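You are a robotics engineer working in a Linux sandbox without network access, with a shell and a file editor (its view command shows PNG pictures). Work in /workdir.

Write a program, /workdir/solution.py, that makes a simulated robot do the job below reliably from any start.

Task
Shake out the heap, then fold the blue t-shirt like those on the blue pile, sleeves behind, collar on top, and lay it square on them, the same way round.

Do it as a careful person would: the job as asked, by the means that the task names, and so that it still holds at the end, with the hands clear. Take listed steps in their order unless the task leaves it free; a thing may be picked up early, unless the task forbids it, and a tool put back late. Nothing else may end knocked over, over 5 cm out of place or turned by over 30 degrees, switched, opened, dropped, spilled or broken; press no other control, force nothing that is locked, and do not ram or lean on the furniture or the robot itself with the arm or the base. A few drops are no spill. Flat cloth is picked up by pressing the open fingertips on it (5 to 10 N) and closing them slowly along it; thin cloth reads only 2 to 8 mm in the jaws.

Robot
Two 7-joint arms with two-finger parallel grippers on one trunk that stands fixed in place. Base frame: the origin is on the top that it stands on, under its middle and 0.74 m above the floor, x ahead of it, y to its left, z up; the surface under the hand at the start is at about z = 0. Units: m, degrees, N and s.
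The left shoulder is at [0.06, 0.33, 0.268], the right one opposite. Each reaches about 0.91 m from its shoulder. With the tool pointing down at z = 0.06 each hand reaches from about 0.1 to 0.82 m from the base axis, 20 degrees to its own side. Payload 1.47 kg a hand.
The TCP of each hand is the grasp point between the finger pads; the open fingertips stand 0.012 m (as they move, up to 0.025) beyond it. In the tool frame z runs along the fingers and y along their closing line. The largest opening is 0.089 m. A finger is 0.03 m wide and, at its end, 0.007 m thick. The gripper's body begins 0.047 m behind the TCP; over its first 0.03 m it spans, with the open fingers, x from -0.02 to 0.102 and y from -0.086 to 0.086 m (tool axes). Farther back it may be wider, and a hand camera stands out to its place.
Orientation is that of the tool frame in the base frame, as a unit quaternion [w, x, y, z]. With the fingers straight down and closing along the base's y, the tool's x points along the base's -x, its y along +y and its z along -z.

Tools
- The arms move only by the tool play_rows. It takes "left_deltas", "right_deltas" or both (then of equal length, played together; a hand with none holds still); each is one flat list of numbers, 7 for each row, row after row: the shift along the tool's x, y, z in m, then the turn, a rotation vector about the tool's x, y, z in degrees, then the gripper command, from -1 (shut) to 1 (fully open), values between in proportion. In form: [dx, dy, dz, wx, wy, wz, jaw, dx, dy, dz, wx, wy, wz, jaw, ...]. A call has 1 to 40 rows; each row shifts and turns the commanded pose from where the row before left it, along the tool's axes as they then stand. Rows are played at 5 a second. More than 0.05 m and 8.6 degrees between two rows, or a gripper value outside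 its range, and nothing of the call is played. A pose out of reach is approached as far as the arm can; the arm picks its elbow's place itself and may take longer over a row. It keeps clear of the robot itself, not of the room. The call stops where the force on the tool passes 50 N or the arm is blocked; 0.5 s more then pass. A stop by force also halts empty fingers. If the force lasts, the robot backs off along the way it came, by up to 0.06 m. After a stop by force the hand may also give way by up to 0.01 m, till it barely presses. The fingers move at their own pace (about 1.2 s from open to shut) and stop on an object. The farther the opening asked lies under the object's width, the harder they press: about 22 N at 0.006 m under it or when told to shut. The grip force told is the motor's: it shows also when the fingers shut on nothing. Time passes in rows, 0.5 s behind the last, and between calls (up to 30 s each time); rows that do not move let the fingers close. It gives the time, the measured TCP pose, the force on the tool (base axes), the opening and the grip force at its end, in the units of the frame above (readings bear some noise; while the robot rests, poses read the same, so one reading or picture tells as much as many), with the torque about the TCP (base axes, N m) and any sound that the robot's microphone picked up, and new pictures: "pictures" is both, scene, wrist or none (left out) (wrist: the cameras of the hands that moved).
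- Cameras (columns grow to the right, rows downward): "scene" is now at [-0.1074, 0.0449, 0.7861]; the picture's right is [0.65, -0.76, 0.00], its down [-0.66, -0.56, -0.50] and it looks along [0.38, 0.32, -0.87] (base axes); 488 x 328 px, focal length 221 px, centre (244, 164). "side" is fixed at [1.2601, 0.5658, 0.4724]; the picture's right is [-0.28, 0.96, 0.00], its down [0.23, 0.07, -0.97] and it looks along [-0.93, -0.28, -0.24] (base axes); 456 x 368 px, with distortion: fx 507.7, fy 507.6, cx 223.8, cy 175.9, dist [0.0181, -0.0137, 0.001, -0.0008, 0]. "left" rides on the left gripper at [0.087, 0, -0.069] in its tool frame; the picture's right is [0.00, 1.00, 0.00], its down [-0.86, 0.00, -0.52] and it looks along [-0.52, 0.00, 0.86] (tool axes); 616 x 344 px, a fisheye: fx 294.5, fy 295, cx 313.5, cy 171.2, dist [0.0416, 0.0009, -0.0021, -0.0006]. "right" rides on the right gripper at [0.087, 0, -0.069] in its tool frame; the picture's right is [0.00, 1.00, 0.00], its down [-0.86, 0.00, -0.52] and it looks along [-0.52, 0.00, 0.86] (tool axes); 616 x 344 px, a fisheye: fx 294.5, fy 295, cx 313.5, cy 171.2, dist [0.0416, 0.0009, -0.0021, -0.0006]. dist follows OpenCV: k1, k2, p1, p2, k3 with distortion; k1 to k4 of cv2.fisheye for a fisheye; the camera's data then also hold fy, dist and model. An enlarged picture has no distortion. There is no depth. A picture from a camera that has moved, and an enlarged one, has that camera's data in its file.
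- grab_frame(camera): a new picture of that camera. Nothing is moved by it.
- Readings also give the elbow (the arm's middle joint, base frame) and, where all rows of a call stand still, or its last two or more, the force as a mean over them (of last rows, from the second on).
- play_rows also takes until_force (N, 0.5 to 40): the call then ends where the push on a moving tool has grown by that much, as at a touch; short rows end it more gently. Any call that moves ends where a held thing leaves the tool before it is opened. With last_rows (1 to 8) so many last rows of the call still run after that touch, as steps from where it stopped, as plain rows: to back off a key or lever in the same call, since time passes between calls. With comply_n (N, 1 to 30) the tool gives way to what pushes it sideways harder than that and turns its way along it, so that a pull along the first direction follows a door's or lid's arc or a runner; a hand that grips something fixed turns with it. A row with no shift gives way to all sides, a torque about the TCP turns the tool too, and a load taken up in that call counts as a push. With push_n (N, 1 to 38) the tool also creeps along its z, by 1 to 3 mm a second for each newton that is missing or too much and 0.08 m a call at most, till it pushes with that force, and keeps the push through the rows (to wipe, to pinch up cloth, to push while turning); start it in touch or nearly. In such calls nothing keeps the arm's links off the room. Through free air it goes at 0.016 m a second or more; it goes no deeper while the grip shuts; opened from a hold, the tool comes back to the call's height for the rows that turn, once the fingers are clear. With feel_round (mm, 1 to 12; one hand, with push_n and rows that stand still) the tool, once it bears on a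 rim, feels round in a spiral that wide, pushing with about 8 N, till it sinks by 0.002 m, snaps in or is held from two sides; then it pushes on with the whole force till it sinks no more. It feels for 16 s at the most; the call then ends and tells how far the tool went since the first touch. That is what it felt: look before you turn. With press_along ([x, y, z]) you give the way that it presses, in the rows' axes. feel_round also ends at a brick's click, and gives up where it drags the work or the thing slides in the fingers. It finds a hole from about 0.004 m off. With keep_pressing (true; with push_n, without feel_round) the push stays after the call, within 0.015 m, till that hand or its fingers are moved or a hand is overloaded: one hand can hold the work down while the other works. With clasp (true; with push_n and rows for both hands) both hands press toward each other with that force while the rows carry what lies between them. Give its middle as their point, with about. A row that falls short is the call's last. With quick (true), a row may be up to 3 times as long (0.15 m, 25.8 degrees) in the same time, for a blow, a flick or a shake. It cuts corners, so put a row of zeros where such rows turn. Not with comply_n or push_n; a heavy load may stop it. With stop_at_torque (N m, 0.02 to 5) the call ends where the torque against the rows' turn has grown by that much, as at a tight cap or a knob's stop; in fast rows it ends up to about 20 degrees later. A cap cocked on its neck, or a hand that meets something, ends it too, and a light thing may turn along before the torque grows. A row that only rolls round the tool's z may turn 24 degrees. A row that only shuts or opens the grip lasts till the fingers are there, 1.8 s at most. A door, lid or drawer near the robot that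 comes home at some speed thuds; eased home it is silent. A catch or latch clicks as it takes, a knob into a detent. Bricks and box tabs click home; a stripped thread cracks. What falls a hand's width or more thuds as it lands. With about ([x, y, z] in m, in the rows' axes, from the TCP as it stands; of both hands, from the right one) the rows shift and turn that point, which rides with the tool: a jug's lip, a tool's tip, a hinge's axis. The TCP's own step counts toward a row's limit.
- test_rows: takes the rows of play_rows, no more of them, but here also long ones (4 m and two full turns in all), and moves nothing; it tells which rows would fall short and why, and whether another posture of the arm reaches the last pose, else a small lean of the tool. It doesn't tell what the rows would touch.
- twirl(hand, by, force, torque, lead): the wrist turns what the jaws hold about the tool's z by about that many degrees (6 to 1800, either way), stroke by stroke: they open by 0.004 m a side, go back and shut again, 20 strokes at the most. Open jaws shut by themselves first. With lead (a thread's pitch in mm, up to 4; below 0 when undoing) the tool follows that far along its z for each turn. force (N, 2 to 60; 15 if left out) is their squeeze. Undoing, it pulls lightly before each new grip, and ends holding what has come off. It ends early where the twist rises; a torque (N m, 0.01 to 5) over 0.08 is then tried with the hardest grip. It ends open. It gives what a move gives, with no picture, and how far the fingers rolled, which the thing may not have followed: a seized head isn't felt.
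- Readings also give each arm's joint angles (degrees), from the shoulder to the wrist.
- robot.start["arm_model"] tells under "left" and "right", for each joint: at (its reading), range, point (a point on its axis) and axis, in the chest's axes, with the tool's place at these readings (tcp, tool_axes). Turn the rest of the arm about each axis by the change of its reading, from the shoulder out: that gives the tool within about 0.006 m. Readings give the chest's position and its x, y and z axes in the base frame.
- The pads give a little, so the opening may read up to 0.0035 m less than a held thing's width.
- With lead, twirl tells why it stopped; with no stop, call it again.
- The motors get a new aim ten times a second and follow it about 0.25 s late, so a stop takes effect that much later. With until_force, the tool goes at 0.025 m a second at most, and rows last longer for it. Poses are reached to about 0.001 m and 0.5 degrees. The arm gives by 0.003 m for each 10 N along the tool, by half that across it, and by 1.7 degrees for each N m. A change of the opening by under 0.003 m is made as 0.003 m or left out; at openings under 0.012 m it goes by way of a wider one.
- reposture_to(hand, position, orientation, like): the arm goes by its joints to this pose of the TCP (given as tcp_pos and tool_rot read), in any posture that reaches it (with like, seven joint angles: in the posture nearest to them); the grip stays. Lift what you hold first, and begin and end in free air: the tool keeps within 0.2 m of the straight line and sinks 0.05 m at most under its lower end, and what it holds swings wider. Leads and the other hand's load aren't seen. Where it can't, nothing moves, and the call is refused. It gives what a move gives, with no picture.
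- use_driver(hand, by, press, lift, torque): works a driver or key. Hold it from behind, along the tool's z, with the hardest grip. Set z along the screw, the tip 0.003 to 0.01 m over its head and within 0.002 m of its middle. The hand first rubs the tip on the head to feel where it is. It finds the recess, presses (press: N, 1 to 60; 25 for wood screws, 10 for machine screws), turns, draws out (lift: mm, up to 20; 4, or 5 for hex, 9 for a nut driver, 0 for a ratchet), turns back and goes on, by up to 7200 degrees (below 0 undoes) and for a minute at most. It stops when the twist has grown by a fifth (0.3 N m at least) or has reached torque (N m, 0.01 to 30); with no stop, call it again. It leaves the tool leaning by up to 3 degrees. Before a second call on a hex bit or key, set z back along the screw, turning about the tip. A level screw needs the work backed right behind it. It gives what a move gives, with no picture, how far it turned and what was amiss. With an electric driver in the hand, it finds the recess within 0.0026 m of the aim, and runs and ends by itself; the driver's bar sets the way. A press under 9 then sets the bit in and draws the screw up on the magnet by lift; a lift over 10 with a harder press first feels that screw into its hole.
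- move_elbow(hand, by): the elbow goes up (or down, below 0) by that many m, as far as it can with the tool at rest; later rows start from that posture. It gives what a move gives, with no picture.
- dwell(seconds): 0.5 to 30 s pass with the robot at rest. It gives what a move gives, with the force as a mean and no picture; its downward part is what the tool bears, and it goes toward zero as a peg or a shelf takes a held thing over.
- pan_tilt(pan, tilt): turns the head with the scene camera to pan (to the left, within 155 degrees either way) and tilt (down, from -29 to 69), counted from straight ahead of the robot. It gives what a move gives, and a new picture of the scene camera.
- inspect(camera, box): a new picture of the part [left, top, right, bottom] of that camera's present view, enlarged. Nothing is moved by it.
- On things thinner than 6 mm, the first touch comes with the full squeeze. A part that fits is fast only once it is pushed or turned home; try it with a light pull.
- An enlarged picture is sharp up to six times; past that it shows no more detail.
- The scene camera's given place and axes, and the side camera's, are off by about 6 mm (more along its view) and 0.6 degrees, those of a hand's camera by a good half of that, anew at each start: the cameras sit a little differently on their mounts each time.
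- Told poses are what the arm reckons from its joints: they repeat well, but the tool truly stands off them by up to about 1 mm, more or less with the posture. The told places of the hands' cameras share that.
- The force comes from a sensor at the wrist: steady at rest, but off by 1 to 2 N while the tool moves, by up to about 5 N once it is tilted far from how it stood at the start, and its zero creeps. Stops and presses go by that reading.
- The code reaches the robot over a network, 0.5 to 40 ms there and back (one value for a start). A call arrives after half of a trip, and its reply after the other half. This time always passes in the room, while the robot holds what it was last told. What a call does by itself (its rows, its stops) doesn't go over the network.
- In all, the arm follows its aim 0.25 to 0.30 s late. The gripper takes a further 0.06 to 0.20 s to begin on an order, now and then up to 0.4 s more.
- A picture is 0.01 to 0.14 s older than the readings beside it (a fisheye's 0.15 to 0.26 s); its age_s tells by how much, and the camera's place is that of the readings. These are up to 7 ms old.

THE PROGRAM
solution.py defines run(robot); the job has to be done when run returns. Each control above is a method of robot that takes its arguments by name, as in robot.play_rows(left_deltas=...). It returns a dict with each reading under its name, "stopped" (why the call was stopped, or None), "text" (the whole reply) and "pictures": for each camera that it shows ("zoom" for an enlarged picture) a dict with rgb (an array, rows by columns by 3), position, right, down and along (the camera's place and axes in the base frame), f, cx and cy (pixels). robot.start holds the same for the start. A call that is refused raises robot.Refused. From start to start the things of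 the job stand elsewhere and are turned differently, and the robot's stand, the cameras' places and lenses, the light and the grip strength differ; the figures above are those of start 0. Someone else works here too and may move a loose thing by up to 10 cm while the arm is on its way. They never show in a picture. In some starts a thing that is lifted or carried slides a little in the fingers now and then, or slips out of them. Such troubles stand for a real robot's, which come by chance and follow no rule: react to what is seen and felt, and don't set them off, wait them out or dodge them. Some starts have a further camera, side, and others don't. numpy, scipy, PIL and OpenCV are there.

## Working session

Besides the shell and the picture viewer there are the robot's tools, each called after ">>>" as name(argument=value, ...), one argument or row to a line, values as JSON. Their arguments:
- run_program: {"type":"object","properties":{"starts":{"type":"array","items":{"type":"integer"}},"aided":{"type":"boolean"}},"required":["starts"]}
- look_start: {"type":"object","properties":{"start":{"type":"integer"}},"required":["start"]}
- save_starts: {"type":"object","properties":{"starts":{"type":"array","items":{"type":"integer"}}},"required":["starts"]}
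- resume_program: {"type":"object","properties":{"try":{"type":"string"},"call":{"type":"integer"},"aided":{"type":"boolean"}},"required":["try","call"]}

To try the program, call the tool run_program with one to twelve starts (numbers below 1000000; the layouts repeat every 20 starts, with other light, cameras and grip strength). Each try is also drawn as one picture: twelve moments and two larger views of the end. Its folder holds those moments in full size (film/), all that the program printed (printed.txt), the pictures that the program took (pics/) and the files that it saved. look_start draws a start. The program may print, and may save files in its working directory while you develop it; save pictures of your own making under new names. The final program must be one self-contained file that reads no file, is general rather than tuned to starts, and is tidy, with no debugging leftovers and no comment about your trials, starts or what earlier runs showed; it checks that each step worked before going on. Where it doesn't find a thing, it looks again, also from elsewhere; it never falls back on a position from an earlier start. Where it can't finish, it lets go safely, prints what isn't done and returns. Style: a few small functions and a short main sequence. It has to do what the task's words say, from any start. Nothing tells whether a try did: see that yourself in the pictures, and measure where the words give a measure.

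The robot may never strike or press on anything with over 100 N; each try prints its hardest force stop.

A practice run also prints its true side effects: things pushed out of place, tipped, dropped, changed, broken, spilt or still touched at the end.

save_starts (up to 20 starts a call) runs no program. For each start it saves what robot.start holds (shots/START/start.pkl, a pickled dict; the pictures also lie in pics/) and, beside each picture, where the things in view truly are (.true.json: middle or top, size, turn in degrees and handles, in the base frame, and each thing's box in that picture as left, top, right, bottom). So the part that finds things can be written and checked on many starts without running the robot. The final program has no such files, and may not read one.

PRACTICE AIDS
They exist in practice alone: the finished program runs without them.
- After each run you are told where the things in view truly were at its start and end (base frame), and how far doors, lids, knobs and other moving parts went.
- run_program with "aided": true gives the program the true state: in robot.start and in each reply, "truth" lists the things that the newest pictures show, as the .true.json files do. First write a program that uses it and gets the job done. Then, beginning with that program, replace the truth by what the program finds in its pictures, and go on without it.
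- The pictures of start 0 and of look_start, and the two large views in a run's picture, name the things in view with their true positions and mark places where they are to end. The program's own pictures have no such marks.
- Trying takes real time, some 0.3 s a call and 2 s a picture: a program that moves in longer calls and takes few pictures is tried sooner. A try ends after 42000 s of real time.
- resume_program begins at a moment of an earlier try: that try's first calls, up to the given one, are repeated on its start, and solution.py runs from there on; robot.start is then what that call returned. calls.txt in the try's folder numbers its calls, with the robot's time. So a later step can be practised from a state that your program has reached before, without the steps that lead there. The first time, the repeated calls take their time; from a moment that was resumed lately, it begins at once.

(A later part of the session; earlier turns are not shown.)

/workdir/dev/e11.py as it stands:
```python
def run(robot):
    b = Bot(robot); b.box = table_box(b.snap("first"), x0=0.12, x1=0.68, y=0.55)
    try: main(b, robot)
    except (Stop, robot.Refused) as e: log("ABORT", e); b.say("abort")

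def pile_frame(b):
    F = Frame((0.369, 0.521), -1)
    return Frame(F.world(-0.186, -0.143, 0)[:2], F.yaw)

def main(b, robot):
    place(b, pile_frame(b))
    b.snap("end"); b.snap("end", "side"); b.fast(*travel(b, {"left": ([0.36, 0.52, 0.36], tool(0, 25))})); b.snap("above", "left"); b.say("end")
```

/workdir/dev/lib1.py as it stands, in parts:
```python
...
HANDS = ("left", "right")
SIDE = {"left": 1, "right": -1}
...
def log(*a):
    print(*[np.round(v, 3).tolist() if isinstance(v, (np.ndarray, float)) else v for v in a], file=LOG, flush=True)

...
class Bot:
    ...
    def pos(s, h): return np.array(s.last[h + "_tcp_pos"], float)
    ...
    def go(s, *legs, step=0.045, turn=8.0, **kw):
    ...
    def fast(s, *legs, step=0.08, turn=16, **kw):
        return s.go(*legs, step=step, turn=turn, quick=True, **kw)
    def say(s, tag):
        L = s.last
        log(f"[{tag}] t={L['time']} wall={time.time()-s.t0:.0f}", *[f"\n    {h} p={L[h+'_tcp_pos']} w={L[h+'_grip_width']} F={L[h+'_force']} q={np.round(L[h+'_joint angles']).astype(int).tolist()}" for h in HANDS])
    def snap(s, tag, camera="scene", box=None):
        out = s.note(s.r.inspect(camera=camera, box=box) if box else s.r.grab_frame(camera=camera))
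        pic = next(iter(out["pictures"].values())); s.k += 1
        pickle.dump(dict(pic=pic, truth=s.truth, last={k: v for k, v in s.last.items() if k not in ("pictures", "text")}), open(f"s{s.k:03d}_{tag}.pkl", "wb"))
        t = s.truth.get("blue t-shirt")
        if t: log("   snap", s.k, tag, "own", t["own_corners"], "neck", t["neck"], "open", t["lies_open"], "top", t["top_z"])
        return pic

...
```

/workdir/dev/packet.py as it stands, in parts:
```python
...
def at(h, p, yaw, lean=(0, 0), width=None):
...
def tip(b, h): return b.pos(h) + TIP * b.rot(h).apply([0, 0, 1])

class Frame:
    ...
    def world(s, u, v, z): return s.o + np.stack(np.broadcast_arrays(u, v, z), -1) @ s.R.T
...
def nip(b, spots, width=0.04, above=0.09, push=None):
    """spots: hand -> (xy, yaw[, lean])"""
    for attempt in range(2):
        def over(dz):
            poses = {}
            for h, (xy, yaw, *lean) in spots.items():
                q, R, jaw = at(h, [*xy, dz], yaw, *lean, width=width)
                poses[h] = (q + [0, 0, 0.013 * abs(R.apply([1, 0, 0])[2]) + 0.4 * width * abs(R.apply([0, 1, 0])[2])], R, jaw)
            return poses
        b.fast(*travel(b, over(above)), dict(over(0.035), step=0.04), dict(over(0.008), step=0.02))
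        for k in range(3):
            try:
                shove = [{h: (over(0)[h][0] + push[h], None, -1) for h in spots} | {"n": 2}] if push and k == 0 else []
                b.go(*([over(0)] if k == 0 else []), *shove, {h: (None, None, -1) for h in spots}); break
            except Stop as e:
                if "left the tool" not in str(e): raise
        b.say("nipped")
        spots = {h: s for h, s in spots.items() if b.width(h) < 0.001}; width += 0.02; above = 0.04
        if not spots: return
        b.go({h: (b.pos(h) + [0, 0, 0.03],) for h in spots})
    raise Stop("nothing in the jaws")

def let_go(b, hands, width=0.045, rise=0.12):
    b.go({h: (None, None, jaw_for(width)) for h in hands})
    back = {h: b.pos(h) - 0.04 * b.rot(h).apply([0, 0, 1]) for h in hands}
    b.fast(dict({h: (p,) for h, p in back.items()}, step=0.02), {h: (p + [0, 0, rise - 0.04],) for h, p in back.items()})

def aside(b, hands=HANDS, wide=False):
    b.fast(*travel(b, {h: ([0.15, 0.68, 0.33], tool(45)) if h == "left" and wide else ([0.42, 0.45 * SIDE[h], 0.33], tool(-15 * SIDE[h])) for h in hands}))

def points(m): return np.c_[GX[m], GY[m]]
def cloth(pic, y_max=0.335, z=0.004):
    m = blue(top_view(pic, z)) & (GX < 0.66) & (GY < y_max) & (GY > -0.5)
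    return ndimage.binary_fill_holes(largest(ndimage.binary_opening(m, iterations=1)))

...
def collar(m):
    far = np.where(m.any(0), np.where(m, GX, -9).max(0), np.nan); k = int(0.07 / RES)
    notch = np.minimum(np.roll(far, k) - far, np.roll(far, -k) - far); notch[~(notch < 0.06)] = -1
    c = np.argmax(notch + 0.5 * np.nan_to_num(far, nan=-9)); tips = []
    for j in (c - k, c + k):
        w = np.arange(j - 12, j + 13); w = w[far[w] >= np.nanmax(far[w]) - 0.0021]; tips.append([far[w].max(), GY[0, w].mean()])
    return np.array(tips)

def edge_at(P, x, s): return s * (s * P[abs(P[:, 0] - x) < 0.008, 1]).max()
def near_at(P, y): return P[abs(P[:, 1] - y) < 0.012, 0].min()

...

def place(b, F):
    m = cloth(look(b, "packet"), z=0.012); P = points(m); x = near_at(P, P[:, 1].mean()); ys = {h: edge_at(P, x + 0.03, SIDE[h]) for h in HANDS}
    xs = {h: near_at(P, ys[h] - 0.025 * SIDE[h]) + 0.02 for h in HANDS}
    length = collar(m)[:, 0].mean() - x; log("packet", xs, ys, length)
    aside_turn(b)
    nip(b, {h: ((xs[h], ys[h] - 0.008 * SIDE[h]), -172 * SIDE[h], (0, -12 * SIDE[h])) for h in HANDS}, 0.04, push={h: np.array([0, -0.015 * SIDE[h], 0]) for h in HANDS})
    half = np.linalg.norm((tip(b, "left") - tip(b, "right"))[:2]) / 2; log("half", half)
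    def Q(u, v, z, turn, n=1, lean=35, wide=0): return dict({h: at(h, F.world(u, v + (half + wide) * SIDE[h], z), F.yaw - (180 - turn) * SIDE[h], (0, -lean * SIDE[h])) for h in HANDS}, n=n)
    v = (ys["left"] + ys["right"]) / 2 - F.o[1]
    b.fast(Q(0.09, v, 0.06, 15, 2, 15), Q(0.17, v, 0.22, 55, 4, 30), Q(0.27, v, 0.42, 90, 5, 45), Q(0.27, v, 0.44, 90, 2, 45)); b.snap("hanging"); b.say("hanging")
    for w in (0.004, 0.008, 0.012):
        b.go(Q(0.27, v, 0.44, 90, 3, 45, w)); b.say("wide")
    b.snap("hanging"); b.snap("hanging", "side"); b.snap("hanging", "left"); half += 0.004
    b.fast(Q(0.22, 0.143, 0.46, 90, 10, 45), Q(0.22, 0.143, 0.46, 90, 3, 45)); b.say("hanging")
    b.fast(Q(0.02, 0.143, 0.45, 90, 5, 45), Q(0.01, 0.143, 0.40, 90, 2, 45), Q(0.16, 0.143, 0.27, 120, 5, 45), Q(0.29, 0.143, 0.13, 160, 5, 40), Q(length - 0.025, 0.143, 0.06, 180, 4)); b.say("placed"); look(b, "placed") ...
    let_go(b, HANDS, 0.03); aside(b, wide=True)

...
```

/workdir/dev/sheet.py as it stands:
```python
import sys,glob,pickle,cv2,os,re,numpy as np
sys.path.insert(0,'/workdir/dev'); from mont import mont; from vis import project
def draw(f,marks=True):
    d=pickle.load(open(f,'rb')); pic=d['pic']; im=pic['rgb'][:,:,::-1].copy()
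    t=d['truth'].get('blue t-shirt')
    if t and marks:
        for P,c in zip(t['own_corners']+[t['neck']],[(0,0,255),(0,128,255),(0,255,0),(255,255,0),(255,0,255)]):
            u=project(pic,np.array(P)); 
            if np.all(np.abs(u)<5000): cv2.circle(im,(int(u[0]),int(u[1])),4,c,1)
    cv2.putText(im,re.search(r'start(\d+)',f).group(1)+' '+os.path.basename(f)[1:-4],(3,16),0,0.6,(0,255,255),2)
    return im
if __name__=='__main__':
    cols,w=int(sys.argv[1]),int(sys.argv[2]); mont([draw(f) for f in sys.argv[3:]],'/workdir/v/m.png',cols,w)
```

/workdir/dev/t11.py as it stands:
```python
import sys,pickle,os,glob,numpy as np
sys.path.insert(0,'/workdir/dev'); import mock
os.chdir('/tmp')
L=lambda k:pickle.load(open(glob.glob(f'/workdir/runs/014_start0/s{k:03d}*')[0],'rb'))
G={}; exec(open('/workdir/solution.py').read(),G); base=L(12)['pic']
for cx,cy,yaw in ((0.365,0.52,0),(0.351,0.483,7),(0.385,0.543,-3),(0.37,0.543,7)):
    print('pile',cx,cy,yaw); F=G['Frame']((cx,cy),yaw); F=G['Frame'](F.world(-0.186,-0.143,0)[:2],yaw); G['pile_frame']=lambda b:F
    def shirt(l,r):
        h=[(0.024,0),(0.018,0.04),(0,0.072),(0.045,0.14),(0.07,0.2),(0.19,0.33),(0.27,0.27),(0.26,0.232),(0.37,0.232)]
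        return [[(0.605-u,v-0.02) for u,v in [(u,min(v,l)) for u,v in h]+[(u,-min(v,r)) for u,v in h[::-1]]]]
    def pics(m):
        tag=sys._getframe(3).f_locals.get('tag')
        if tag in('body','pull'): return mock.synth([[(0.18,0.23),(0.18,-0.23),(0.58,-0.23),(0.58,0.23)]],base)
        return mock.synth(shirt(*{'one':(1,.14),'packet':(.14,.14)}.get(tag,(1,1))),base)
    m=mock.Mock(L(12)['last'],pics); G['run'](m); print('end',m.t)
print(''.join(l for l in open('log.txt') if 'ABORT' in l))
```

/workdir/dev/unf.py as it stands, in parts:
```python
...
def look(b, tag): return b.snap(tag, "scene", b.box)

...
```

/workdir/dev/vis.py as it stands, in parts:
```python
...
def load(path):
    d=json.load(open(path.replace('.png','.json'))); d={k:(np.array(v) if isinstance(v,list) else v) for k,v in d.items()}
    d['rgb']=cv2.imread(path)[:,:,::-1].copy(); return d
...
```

```bash
cd /workdir; cat runs/015_start0/log.txt; python dev/sheet.py 3 640 runs/015_start0/s00[3-9]*.pkl runs/015_start0/s01*.pkl
```

```text
   snap 1 first own [[0.483, -0.014, 0.039], [0.491, -0.166, 0.019], [0.485, -0.065, 0.021], [0.494, -0.007, 0.018]] neck [0.597, -0.037, 0.002] open 0.33 top 0.048
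   snap 2 packet own [[0.483, -0.014, 0.039], [0.491, -0.166, 0.019], [0.485, -0.065, 0.021], [0.494, -0.007, 0.018]] neck [0.597, -0.037, 0.002] open 0.33 top 0.048
packet {'left': np.float64(0.24799999999999953), 'right': np.float64(0.25599999999999956)} {'left': np.float64(0.11199999999999943), 'right': np.float64(-0.17000000000000082)} 0.374
   slow: rows 4 took 2.3
[nipped] t=123.4 wall=84 
    left p=[0.2501, 0.0914, 0.0311] w=0.0076 F=[0.9, 0.0, 10.8] q=[73, -8, -20, 169, 30, 9, -149] 
    right p=[0.2595, -0.1494, 0.0301] w=0.0024 F=[0.6, -2.4, 8.2] q=[19, -13, 25, 170, 42, 22, -167]
half 0.116
   snap 3 hanging own [[0.474, 0.039, 0.172], [0.435, -0.067, 0.13], [0.493, -0.142, 0.173], [0.5, 0.092, 0.173]] neck [0.39, -0.032, 0.1] open 0.12 top 0.456
[hanging] t=126.5 wall=153 
    left p=[0.4454, 0.0975, 0.4524] w=0.0072 F=[-0.5, 1.3, -0.8] q=[44, -19, -27, 110, 35, 75, -80] 
    right p=[0.4402, -0.1656, 0.4541] w=0.0024 F=[0.9, 0.2, -2.3] q=[-3, -18, 1, 109, 45, 90, -91]
[wide] t=127.7 wall=176 
    left p=[0.4451, 0.1039, 0.4577] w=0.0072 F=[-0.4, 0.9, -0.8] q=[44, -19, -27, 110, 35, 76, -80] 
    right p=[0.4416, -0.1702, 0.4576] w=0.0024 F=[1.0, 0.2, -2.4] q=[-3, -18, 1, 108, 45, 91, -92]
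[wide] t=128.9 wall=199 
    left p=[0.4455, 0.1073, 0.4569] w=0.0072 F=[-0.5, 1.0, -0.4] q=[43, -20, -28, 110, 35, 76, -80] 
    right p=[0.4415, -0.1742, 0.457] w=0.0024 F=[1.0, 0.1, -2.6] q=[-4, -17, 0, 108, 45, 92, -92]
[wide] t=130.1 wall=222 
    left p=[0.4462, 0.1112, 0.4571] w=0.0072 F=[-0.6, 1.2, -0.6] q=[43, -20, -28, 110, 35, 76, -80] 
    right p=[0.4407, -0.1795, 0.4575] w=0.0024 F=[1.1, 0.5, -2.5] q=[-4, -17, 0, 108, 45, 92, -92]
   snap 4 hanging own [[0.478, 0.048, 0.178], [0.451, -0.065, 0.137], [0.493, -0.159, 0.176], [0.502, 0.105, 0.178]] neck [0.407, -0.032, 0.106] open 0.11 top 0.461
   snap 5 hanging own [[0.478, 0.048, 0.178], [0.451, -0.065, 0.137], [0.493, -0.159, 0.176], [0.502, 0.105, 0.178]] neck [0.407, -0.032, 0.106] open 0.11 top 0.461
   snap 6 hanging own [[0.478, 0.048, 0.178], [0.451, -0.065, 0.137], [0.493, -0.159, 0.176], [0.502, 0.105, 0.178]] neck [0.407, -0.032, 0.106] open 0.11 top 0.461
[hanging] t=133.3 wall=291 
    left p=[0.402, 0.653, 0.4805] w=0.0072 F=[-0.6, 0.4, -1.0] q=[84, -37, -104, 50, -1, 119, -115] 
    right p=[0.4025, 0.3811, 0.4752] w=0.0024 F=[0.8, -0.3, -2.4] q=[45, 40, 30, 48, 1, 45, -29]
[placed] t=138.9 wall=421 
    left p=[0.5336, 0.6528, 0.0802] w=0.0068 F=[-1.2, 1.0, 0.8] q=[112, -57, -140, 70, -6, 84, -36] 
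    right p=[0.5259, 0.3826, 0.0762] w=0.0024 F=[0.6, -0.4, -1.3] q=[46, 73, 19, 48, 22, 20, 28]
   snap 7 placed own [[0.315, 0.61, 0.041], [0.253, 0.506, 0.053], [0.321, 0.386, 0.045], [0.366, 0.677, 0.001]] neck [0.184, 0.524, 0.04] open 0.38 top 0.082
   snap 8 placed own [[0.315, 0.61, 0.041], [0.253, 0.506, 0.053], [0.321, 0.386, 0.045], [0.366, 0.677, 0.001]] neck [0.184, 0.524, 0.04] open 0.38 top 0.082
   snap 9 end own [[0.314, 0.61, 0.041], [0.253, 0.506, 0.053], [0.321, 0.385, 0.044], [0.366, 0.677, 0.001]] neck [0.184, 0.524, 0.04] open 0.39 top 0.089
   snap 10 end own [[0.314, 0.61, 0.041], [0.253, 0.506, 0.053], [0.321, 0.385, 0.044], [0.366, 0.677, 0.001]] neck [0.184, 0.524, 0.04] open 0.39 top 0.089
   snap 11 above own [[0.314, 0.61, 0.041], [0.253, 0.506, 0.053], [0.321, 0.385, 0.044], [0.366, 0.677, 0.001]] neck [0.184, 0.524, 0.04] open 0.39 top 0.089
[end] t=147.3 wall=485 
    left p=[0.361, 0.5194, 0.3608] w=0.0296 F=[0.1, 0.1, -0.8] q=[100, 45, -156, 134, 39, 77, -65] 
    right p=[0.4213, -0.4496, 0.3299] w=0.0304 F=[0.1, -0.1, -0.2] q=[-8, -19, -8, 120, -3, 80, -31]
```

View /workdir/v/m.png

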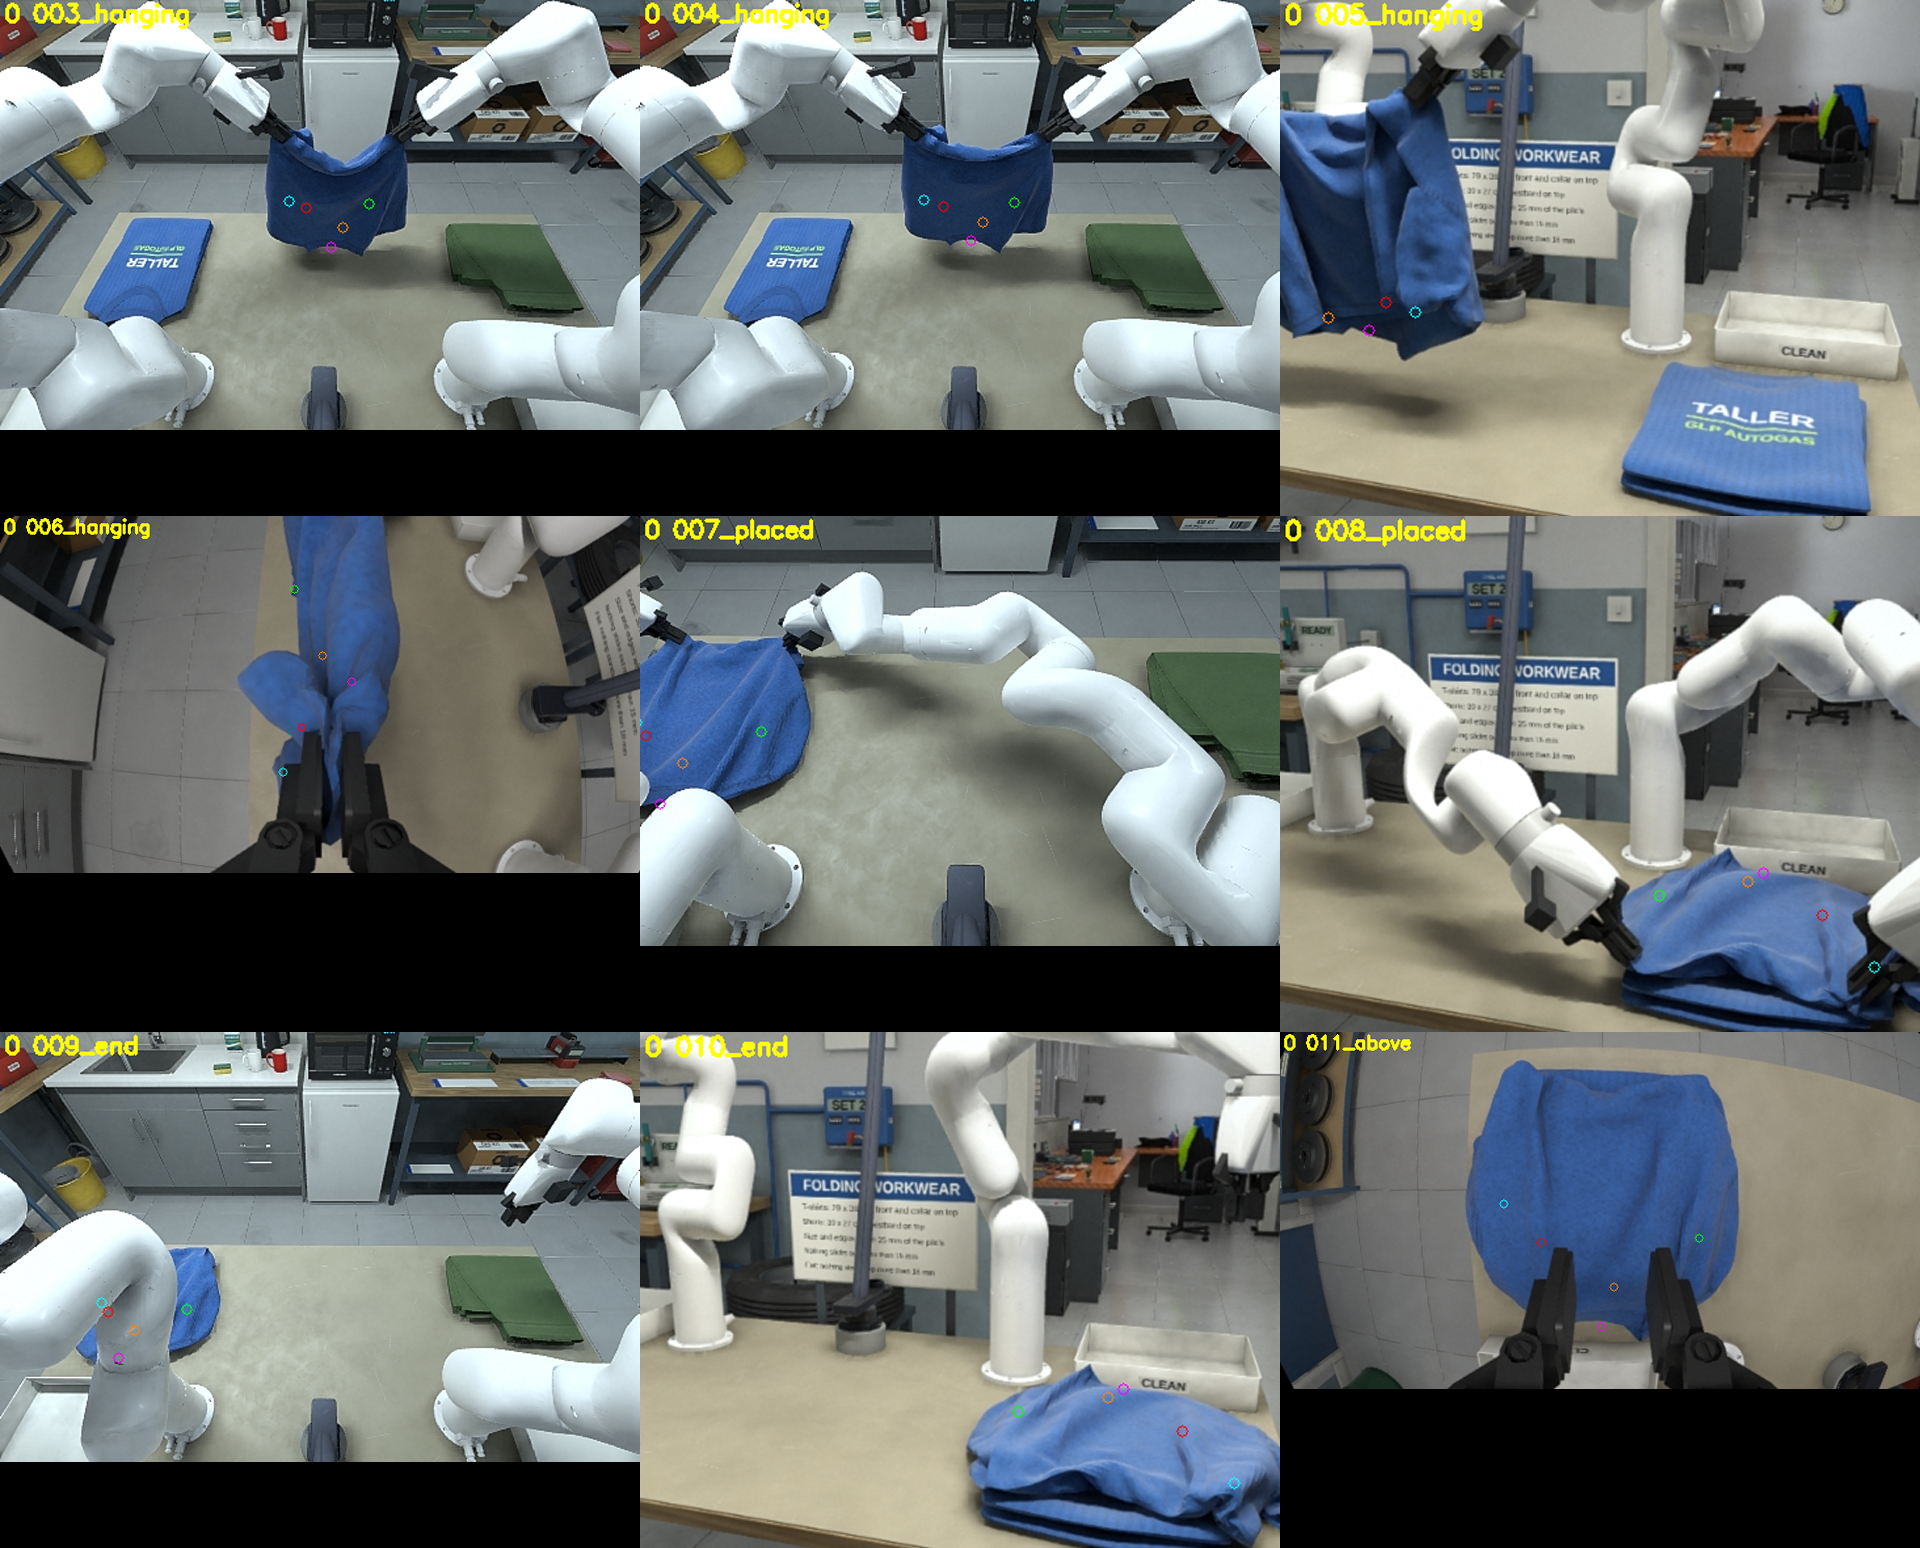

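```bash
cd /workdir
python - <<'E'
import json,glob,numpy as np
for k in range(20):
    f=glob.glob(f'/workdir/shots/{k}/pics/*scene.true.json')[0]; T=json.load(open(f)); T=T if isinstance(T,list) else T['things']
    for t in T:
        if t['name']=='folded blue t-shirt' and t['centre'][2]>0.02:
            a=np.radians(t['yaw']%180-90); c=np.array(t['centre'][:2]); R=np.array([[np.cos(a),-np.sin(a)],[np.sin(a),np.cos(a)]])
            p=c+R@[0.186,-0.11]; print(k,c,round(np.degrees(a)),p.round(3),np.linalg.norm(p-[0.06,-0.33]).round(3))
E
python - <<'E'
s=open('/workdir/dev/packet.py').read()
s=s[:s.index('def place(')]+'''def place(b, F):
    m = cloth(look(b, "packet"), z=0.010); P = points(m); x = near_at(P, P[:, 1].mean()); ys = {h: edge_at(P, x + 0.04, SIDE[h]) - 0.035 * SIDE[h] for h in HANDS}
    xs = {h: near_at(P, ys[h]) for h in HANDS}
    length = collar(m)[:, 0].mean() - x; log("packet", xs, ys, length)
    nip(b, {h: ((xs[h] + 0.008, ys[h]), 90, (16, 0)) for h in HANDS}, 0.05, push={h: np.array([0.014, 0, -0.003]) for h in HANDS})
    b.snap("nipped", "left"); b.snap("nipped", "right")
    half = np.linalg.norm((tip(b, "left") - tip(b, "right"))[:2]) / 2; log("half", half)
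    def Q(u, v, z, n=1, back=0, side=25): return dict({h: at(h, F.world(u, v + half * SIDE[h], z), F.yaw + 90, (-back, 0) if h == "left" else (0, side)) for h in HANDS}, n=n)
    v = (ys["left"] + ys["right"]) / 2 - F.o[1]
    b.fast({h: (b.pos(h) + [0.02, 0, 0.08],) for h in HANDS}, Q(0.26, v, 0.42, 7, 0, 10), Q(0.26, v, 0.44, 2, 0, 10)); b.snap("hanging"); b.say("hanging")
    b.fast(Q(0.22, 0.143, 0.46, 10), Q(0.22, 0.143, 0.46, 3)); b.say("hanging"); b.snap("hanging", "side")
    b.fast(Q(0.02, 0.143, 0.45, 5), Q(0.01, 0.143, 0.40, 2), Q(0.16, 0.143, 0.27, 5, 0, 35)); b.snap("half", "side")
    b.fast(Q(0.29, 0.143, 0.13, 5, 20, 45), Q(length - 0.025, 0.143, 0.065, 4, 35, 50)); b.say("placed"); b.snap("placed", "side")
    let_go(b, HANDS, 0.04); aside(b, wide=True)
'''
open('/workdir/dev/packet.py','w').write(s)
E
cat dev/lib1.py dev/unf.py dev/packet.py dev/e11.py > solution.py; python dev/t11.py | head -20;  grep -A2 '^\[' /tmp/log.txt | tail -18
```

```text
0 [0.369 0.521] -1 [0.553 0.408] 0.887
1 [0.371 0.526] 7 [0.569 0.439] 0.923
2 [0.353 0.535] -1 [0.537 0.422] 0.89
3 [0.351 0.543] 2 [0.541 0.44 ] 0.907
4 [0.36  0.517] 2 [0.55  0.414] 0.89
5 [0.371 0.505] 0 [0.557 0.395] 0.879
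6 [0.354 0.493] 1 [0.542 0.386] 0.863
7 [0.361 0.526] 2 [0.551 0.423] 0.898
8 [0.382 0.528] 1 [0.57  0.421] 0.908
9 [0.365 0.506] -2 [0.547 0.39 ] 0.869
10 [0.353 0.53 ] 2 [0.543 0.427] 0.897
11 [0.367 0.502] 4 [0.56  0.405] 0.889
12 [0.376 0.542] 2 [0.566 0.439] 0.92
13 [0.374 0.507] 5 [0.569 0.414] 0.901
14 [0.378 0.507] 4 [0.571 0.41 ] 0.9
15 [0.385 0.504] 1 [0.573 0.397] 0.89
16 [0.373 0.493] -3 [0.553 0.373] 0.859
17 [0.365 0.498] 1 [0.553 0.391] 0.874
18 [0.373 0.537] 0 [0.559 0.427] 0.907
19 [0.378 0.483] 3 [0.57  0.383] 0.876
pile 0.365 0.52 0
call 1 t=118.8 rows 11 {'left J7': (189.113, 10)} {'left': [0.23, 0.08, 0.04], 'right': [0.23, -0.12, 0.04]}
call 2 t=120.1 rows 4 {'left J7': (192.87, 0)} {'left': [0.25, 0.08, 0.03], 'right': [0.25, -0.12, 0.03]}
call 3 t=122.8 rows 11 {'left J7': (175.741, 0)} {'left': [0.44, 0.08, 0.46], 'right': [0.44, -0.13, 0.46]}
call 5 t=128.8 rows 12 {'gap': (0.034, 6)} {'left': [0.34, 0.62, 0.29], 'right': [0.34, 0.4, 0.29]}
call 8 t=132.9 rows 3 {'left short': (0.008, 2)} {'left': [0.55, 0.62, 0.2], 'right': [0.51, 0.36, 0.18]}
end 136.89999999999998
pile 0.351 0.483 7
call 1 t=118.8 rows 11 {'left J7': (189.113, 10)} {'left': [0.23, 0.08, 0.04], 'right': [0.23, -0.12, 0.04]}
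call 2 t=120.1 rows 4 {'left J7': (192.87, 0)} {'left': [0.25, 0.08, 0.03], 'right': [0.25, -0.12, 0.03]}
call 3 t=122.8 rows 11 {'left J7': (175.741, 0)} {'left': [0.47, 0.12, 0.46], 'right': [0.5, -0.09, 0.46]}
end 136.89999999999998
pile 0.385 0.543 -3
call 1 t=118.8 rows 11 {'left J7': (189.113, 10)} {'left': [0.23, 0.08, 0.04], 'right': [0.23, -0.12, 0.04]}
call 2 t=120.1 rows 4 {'left J7': (192.87, 0)} {'left': [0.25, 0.08, 0.03], 'right': [0.25, -0.12, 0.03]}
call 3 t=122.8 rows 11 {'left J7': (175.741, 0)} {'left': [0.43, 0.07, 0.46], 'right': [0.42, -0.14, 0.46]}
call 8 t=132.9 rows 3 {'left short': (0.015, 2)} {'left': [0.58, 0.64, 0.2], 'right': [0.52, 0.37, 0.16]}
end 136.89999999999998
pile 0.37 0.543 7
call 1 t=118.8 rows 11 {'left J7': (189.113, 10)} {'left': [0.23, 0.08, 0.04], 'right': [0.23, -0.12, 0.04]}
    right p=[0.42, -0.45, 0.33] w=0.04 F=[0, 0, 0] q=[-18, -19, -1, 120, 0, 80, -33]
--
[nipped] t=120.1 wall=0 
    left p=[0.2473, 0.085, 0.026] w=0.005 F=[0, 0, 0] q=[52, -4, 0, 165, -53, 16, 193] 
    right p=[0.2478, -0.1223, 0.0261] w=0.005 F=[0, 0, 0] q=[47, -9, 0, 170, -49, 15, 4]
--
[hanging] t=122.8 wall=0 
    left p=[0.4966, 0.1188, 0.4645] w=0.005 F=[0, 0, 0] q=[26, 9, 0, 66, 0, 105, 123] 
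    right p=[0.522, -0.0918, 0.4641] w=0.005 F=[0, 0, 0] q=[23, 12, 0, 64, 9, 100, -72]
[hanging] t=125.9 wall=1 
    left p=[0.3911, 0.6504, 0.4845] w=0.005 F=[0, 0, 0] q=[-44, 6, 0, 67, 0, 108, 53] 
    right p=[0.4107, 0.4229, 0.4713] w=0.005 F=[0, 0, 0] q=[64, 42, 0, 49, 21, 29, -46]
[placed] t=131.1 wall=1 
    left p=[0.5233, 0.6648, 0.0851] w=0.005 F=[0, 0, 0] q=[-29, 59, 0, 52, -16, 101, 70] 
    right p=[0.5293, 0.4348, 0.0688] w=0.005 F=[0, 0, 0] q=[68, 100, -77, 23, 179, 32, -123]
[end] t=136.9 wall=2 
    left p=[0.36, 0.52, 0.36] w=0.04 F=[0, 0, 0] q=[-51, 91, 3, -90, 46, 156, -6] 
    right p=[0.42, -0.45, 0.33] w=0.04 F=[0, 0, 0] q=[-18, -19, -1, 120, 0, 80, -33]
```

```bash
cd /workdir; sed -i 's/nip(b, {h: ((xs\[h\] + 0.008, ys\[h\]), 90, (16, 0))/nip(b, {h: ((xs[h] + 0.008, ys[h]), 90 - 8 * SIDE[h], (16, 0))/' dev/packet.py; cat dev/lib1.py dev/unf.py dev/packet.py dev/e11.py > solution.py; python dev/t11.py | head -3
```

```text
pile 0.365 0.52 0
call 1 t=118.8 rows 11 {'left J7': (180.918, 10)} {'left': [0.23, 0.08, 0.04], 'right': [0.23, -0.12, 0.04]}
call 2 t=120.1 rows 4 {'left J7': (184.629, 0)} {'left': [0.25, 0.08, 0.03], 'right': [0.25, -0.12, 0.03]}
```

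>>> resume_program(
  try="014_start0",
  call=66,
  aided=true,
)

```text
start 0: the program ran to its end; ended at 122 s after 4 calls; force stops 1, the hardest at 63 N; side effects: staff tee is still touched; picture: runs/016_start0/film.png
truly, at the start (base frame, m): blue t-shirt middle [0.341, 0.198, 0.044], its own corners (two of the hem, then the upper outer ends) [[0.248, 0.19, 0.004], [0.352, 0.216, 0.002], [0.261, 0.073, 0.012], [0.273, 0.257, 0.001]], the middle of its top edge [0.451, 0.166, 0.005], 12% lying open; folded blue t-shirt middle [0.369, 0.521, 0.029], turned 89.0 degrees; folded blue t-shirt middle [0.364, 0.53, 0.009], turned 87.0 degrees
truly, at the end (base frame, m): blue t-shirt middle [0.398, -0.026, 0.012], its own corners (two of the hem, then the upper outer ends) [[0.473, -0.048, 0.035], [0.485, -0.167, 0.019], [0.482, -0.067, 0.02], [0.491, -0.009, 0.018]], the middle of its top edge [0.595, -0.039, 0.002], 32% lying open; folded green shorts middle [0.391, -0.534, 0.008], turned 89.0 degrees; folded green shorts middle [0.373, -0.549, 0.024], turned 91.0 degrees
```

```bash
cd /workdir; cat runs/016_start0/log.txt; python dev/sheet.py 3 640 runs/016_start0/s00[3-9]*.pkl runs/016_start0/s01*.pkl
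```

```text
   snap 1 first own [[0.483, -0.014, 0.039], [0.491, -0.166, 0.019], [0.485, -0.065, 0.021], [0.494, -0.007, 0.018]] neck [0.597, -0.037, 0.002] open 0.33 top 0.048
   snap 2 packet own [[0.483, -0.014, 0.039], [0.491, -0.166, 0.019], [0.485, -0.065, 0.021], [0.494, -0.007, 0.018]] neck [0.597, -0.037, 0.002] open 0.33 top 0.048
packet {'left': np.float64(0.22799999999999954), 'right': np.float64(0.23599999999999954)} {'left': np.float64(0.07899999999999943), 'right': np.float64(-0.13700000000000082)} 0.376
   slow: rows 11 took 4.0
   stopped: stopped in row 4 (left hand): the force on the tool passed its limit at 63 N (the readings are from after the stop); the
ABORT stopped in row 4 (left hand): the force on the tool passed its limit at 63 N (the readings are from after the stop); the commanded pose is now the measured one
[abort] t=122.0 wall=55 
    left p=[0.2364, 0.0765, 0.0306] w=0.0376 F=[-0.2, 0.2, -0.2] q=[0, -14, 65, 168, -6, 11, 152] 
    right p=[0.2491, -0.1315, 0.0325] w=0.0088 F=[2.0, 0.7, 7.6] q=[18, -16, 38, 173, -8, 15, -35]Traceback (most recent call last):
  File "/workdir/dev/sheet.py", line 13, in <module>
    cols,w=int(sys.argv[1]),int(sys.argv[2]); mont([draw(f) for f in sys.argv[3:]],'/workdir/v/m.png',cols,w)
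                                                    ~~~~^^^
  File "/workdir/dev/sheet.py", line 4, in draw
    d=pickle.load(open(f,'rb')); pic=d['pic']; im=pic['rgb'][:,:,::-1].copy()
                  ~~~~^^^^^^^^
FileNotFoundError: [Errno 2] No such file or directory: 'runs/016_start0/s00[3-9]*.pkl'
```

View /workdir/v/m.png

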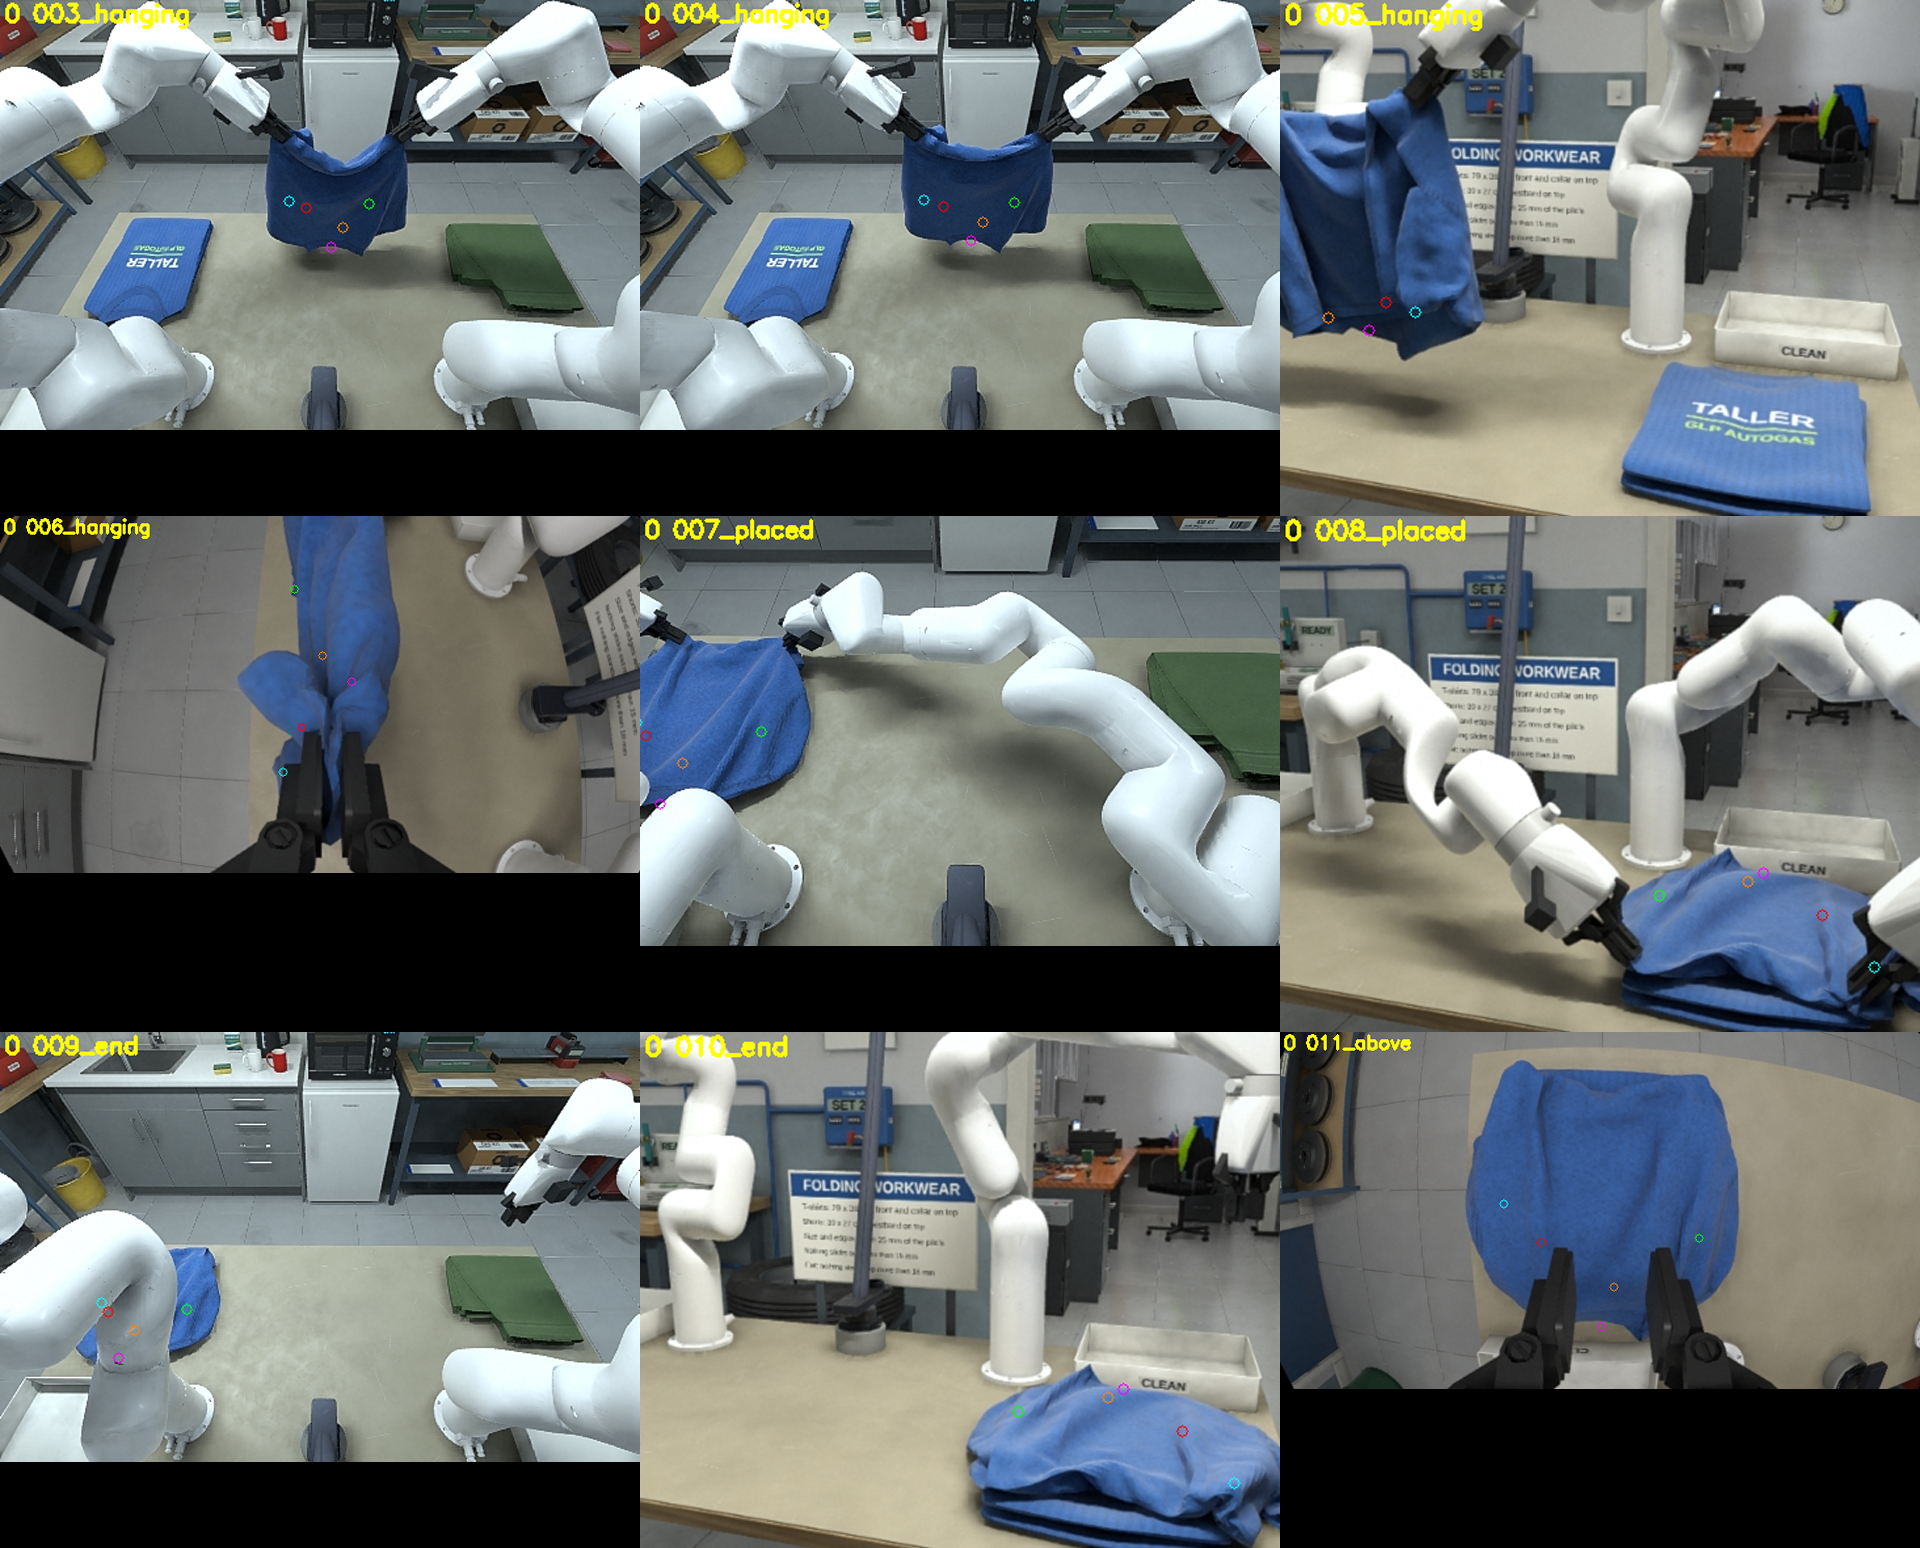

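```bash
cd /workdir
python - <<'E'
s=open('/workdir/dev/packet.py').read()
a=s.index("                shove = "); e=s.index("            except Stop as e:",a)
s=s[:a]+'''                if push:
                    if k == 0: b.go(over(0.006)); b.go({h: () for h in spots} | {"n": 2}, {h: (None, None, -1) for h in spots} | {"n": 2}, push_n=push)
                    else: b.go({h: (None, None, -1) for h in spots})
                else: b.go(over(0), {h: (None, None, -1) for h in spots})
                break
'''+s[e:]
s=s.replace("(xs[h] + 0.008, ys[h]), 90 - 8 * SIDE[h], (16, 0)) for h in HANDS}, 0.05, push={h: np.array([0.014, 0, -0.003]) for h in HANDS})","(xs[h] + 0.016, ys[h]), 90 - 8 * SIDE[h], (14, 0)) for h in HANDS}, 0.05, push=8)")
s=s.replace('dict(over(0.008), step=0.02))','dict(over(0.012 if push else 0.008), step=0.02))')
open('/workdir/dev/packet.py','w').write(s)
E
cat dev/lib1.py dev/unf.py dev/packet.py dev/e11.py > solution.py; python dev/t11.py | head -3
```

```text
pile 0.365 0.52 0
call 6 t=129.5 rows 12 {'gap': (0.034, 6)} {'left': [0.34, 0.62, 0.29], 'right': [0.34, 0.4, 0.29]}
call 9 t=133.6 rows 3 {'left short': (0.008, 2)} {'left': [0.56, 0.62, 0.2], 'right': [0.51, 0.36, 0.18]}
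```

>>> resume_program(
  try="014_start0",
  call=66,
  aided=true,
)

```text
start 0: the program ran to its end; ended at 146 s after 22 calls; force stops 0; side effects: none; picture: runs/017_start0/film.png
truly, at the start (base frame, m): blue t-shirt middle [0.341, 0.198, 0.044], its own corners (two of the hem, then the upper outer ends) [[0.248, 0.19, 0.004], [0.352, 0.216, 0.002], [0.261, 0.073, 0.012], [0.273, 0.257, 0.001]], the middle of its top edge [0.451, 0.166, 0.005], 12% lying open; folded blue t-shirt middle [0.369, 0.521, 0.029], turned 89.0 degrees; folded blue t-shirt middle [0.364, 0.53, 0.009], turned 87.0 degrees
truly, at the end (base frame, m): blue t-shirt middle [0.407, 0.531, 0.055], its own corners (two of the hem, then the upper outer ends) [[0.381, 0.568, 0.041], [0.321, 0.463, 0.041], [0.4, 0.429, 0.04], [0.331, 0.578, 0.04]], the middle of its top edge [0.212, 0.507, 0.042], 28% lying open; green shorts middle [0.395, -0.564, 0.04], its own corners (two of the hem, then the upper outer ends) [[0.338, -0.381, 0.031], [0.323, -0.398, 0.042], [0.243, -0.512, 0.033], [0.243, -0.501, 0.043]], the middle of its top edge [0.235, -0.692, 0.049], 33% lying open; folded green shorts middle [0.373, -0.549, 0.024], turned 91.0 degrees; folded blue t-shirt middle [0.369, 0.521, 0.029], turned 89.0 degrees; folded green shorts middle [0.391, -0.534, 0.008], turned 89.0 degrees; folded blue t-shirt middle [0.364, 0.53, 0.009], turned 87.0 degrees
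```

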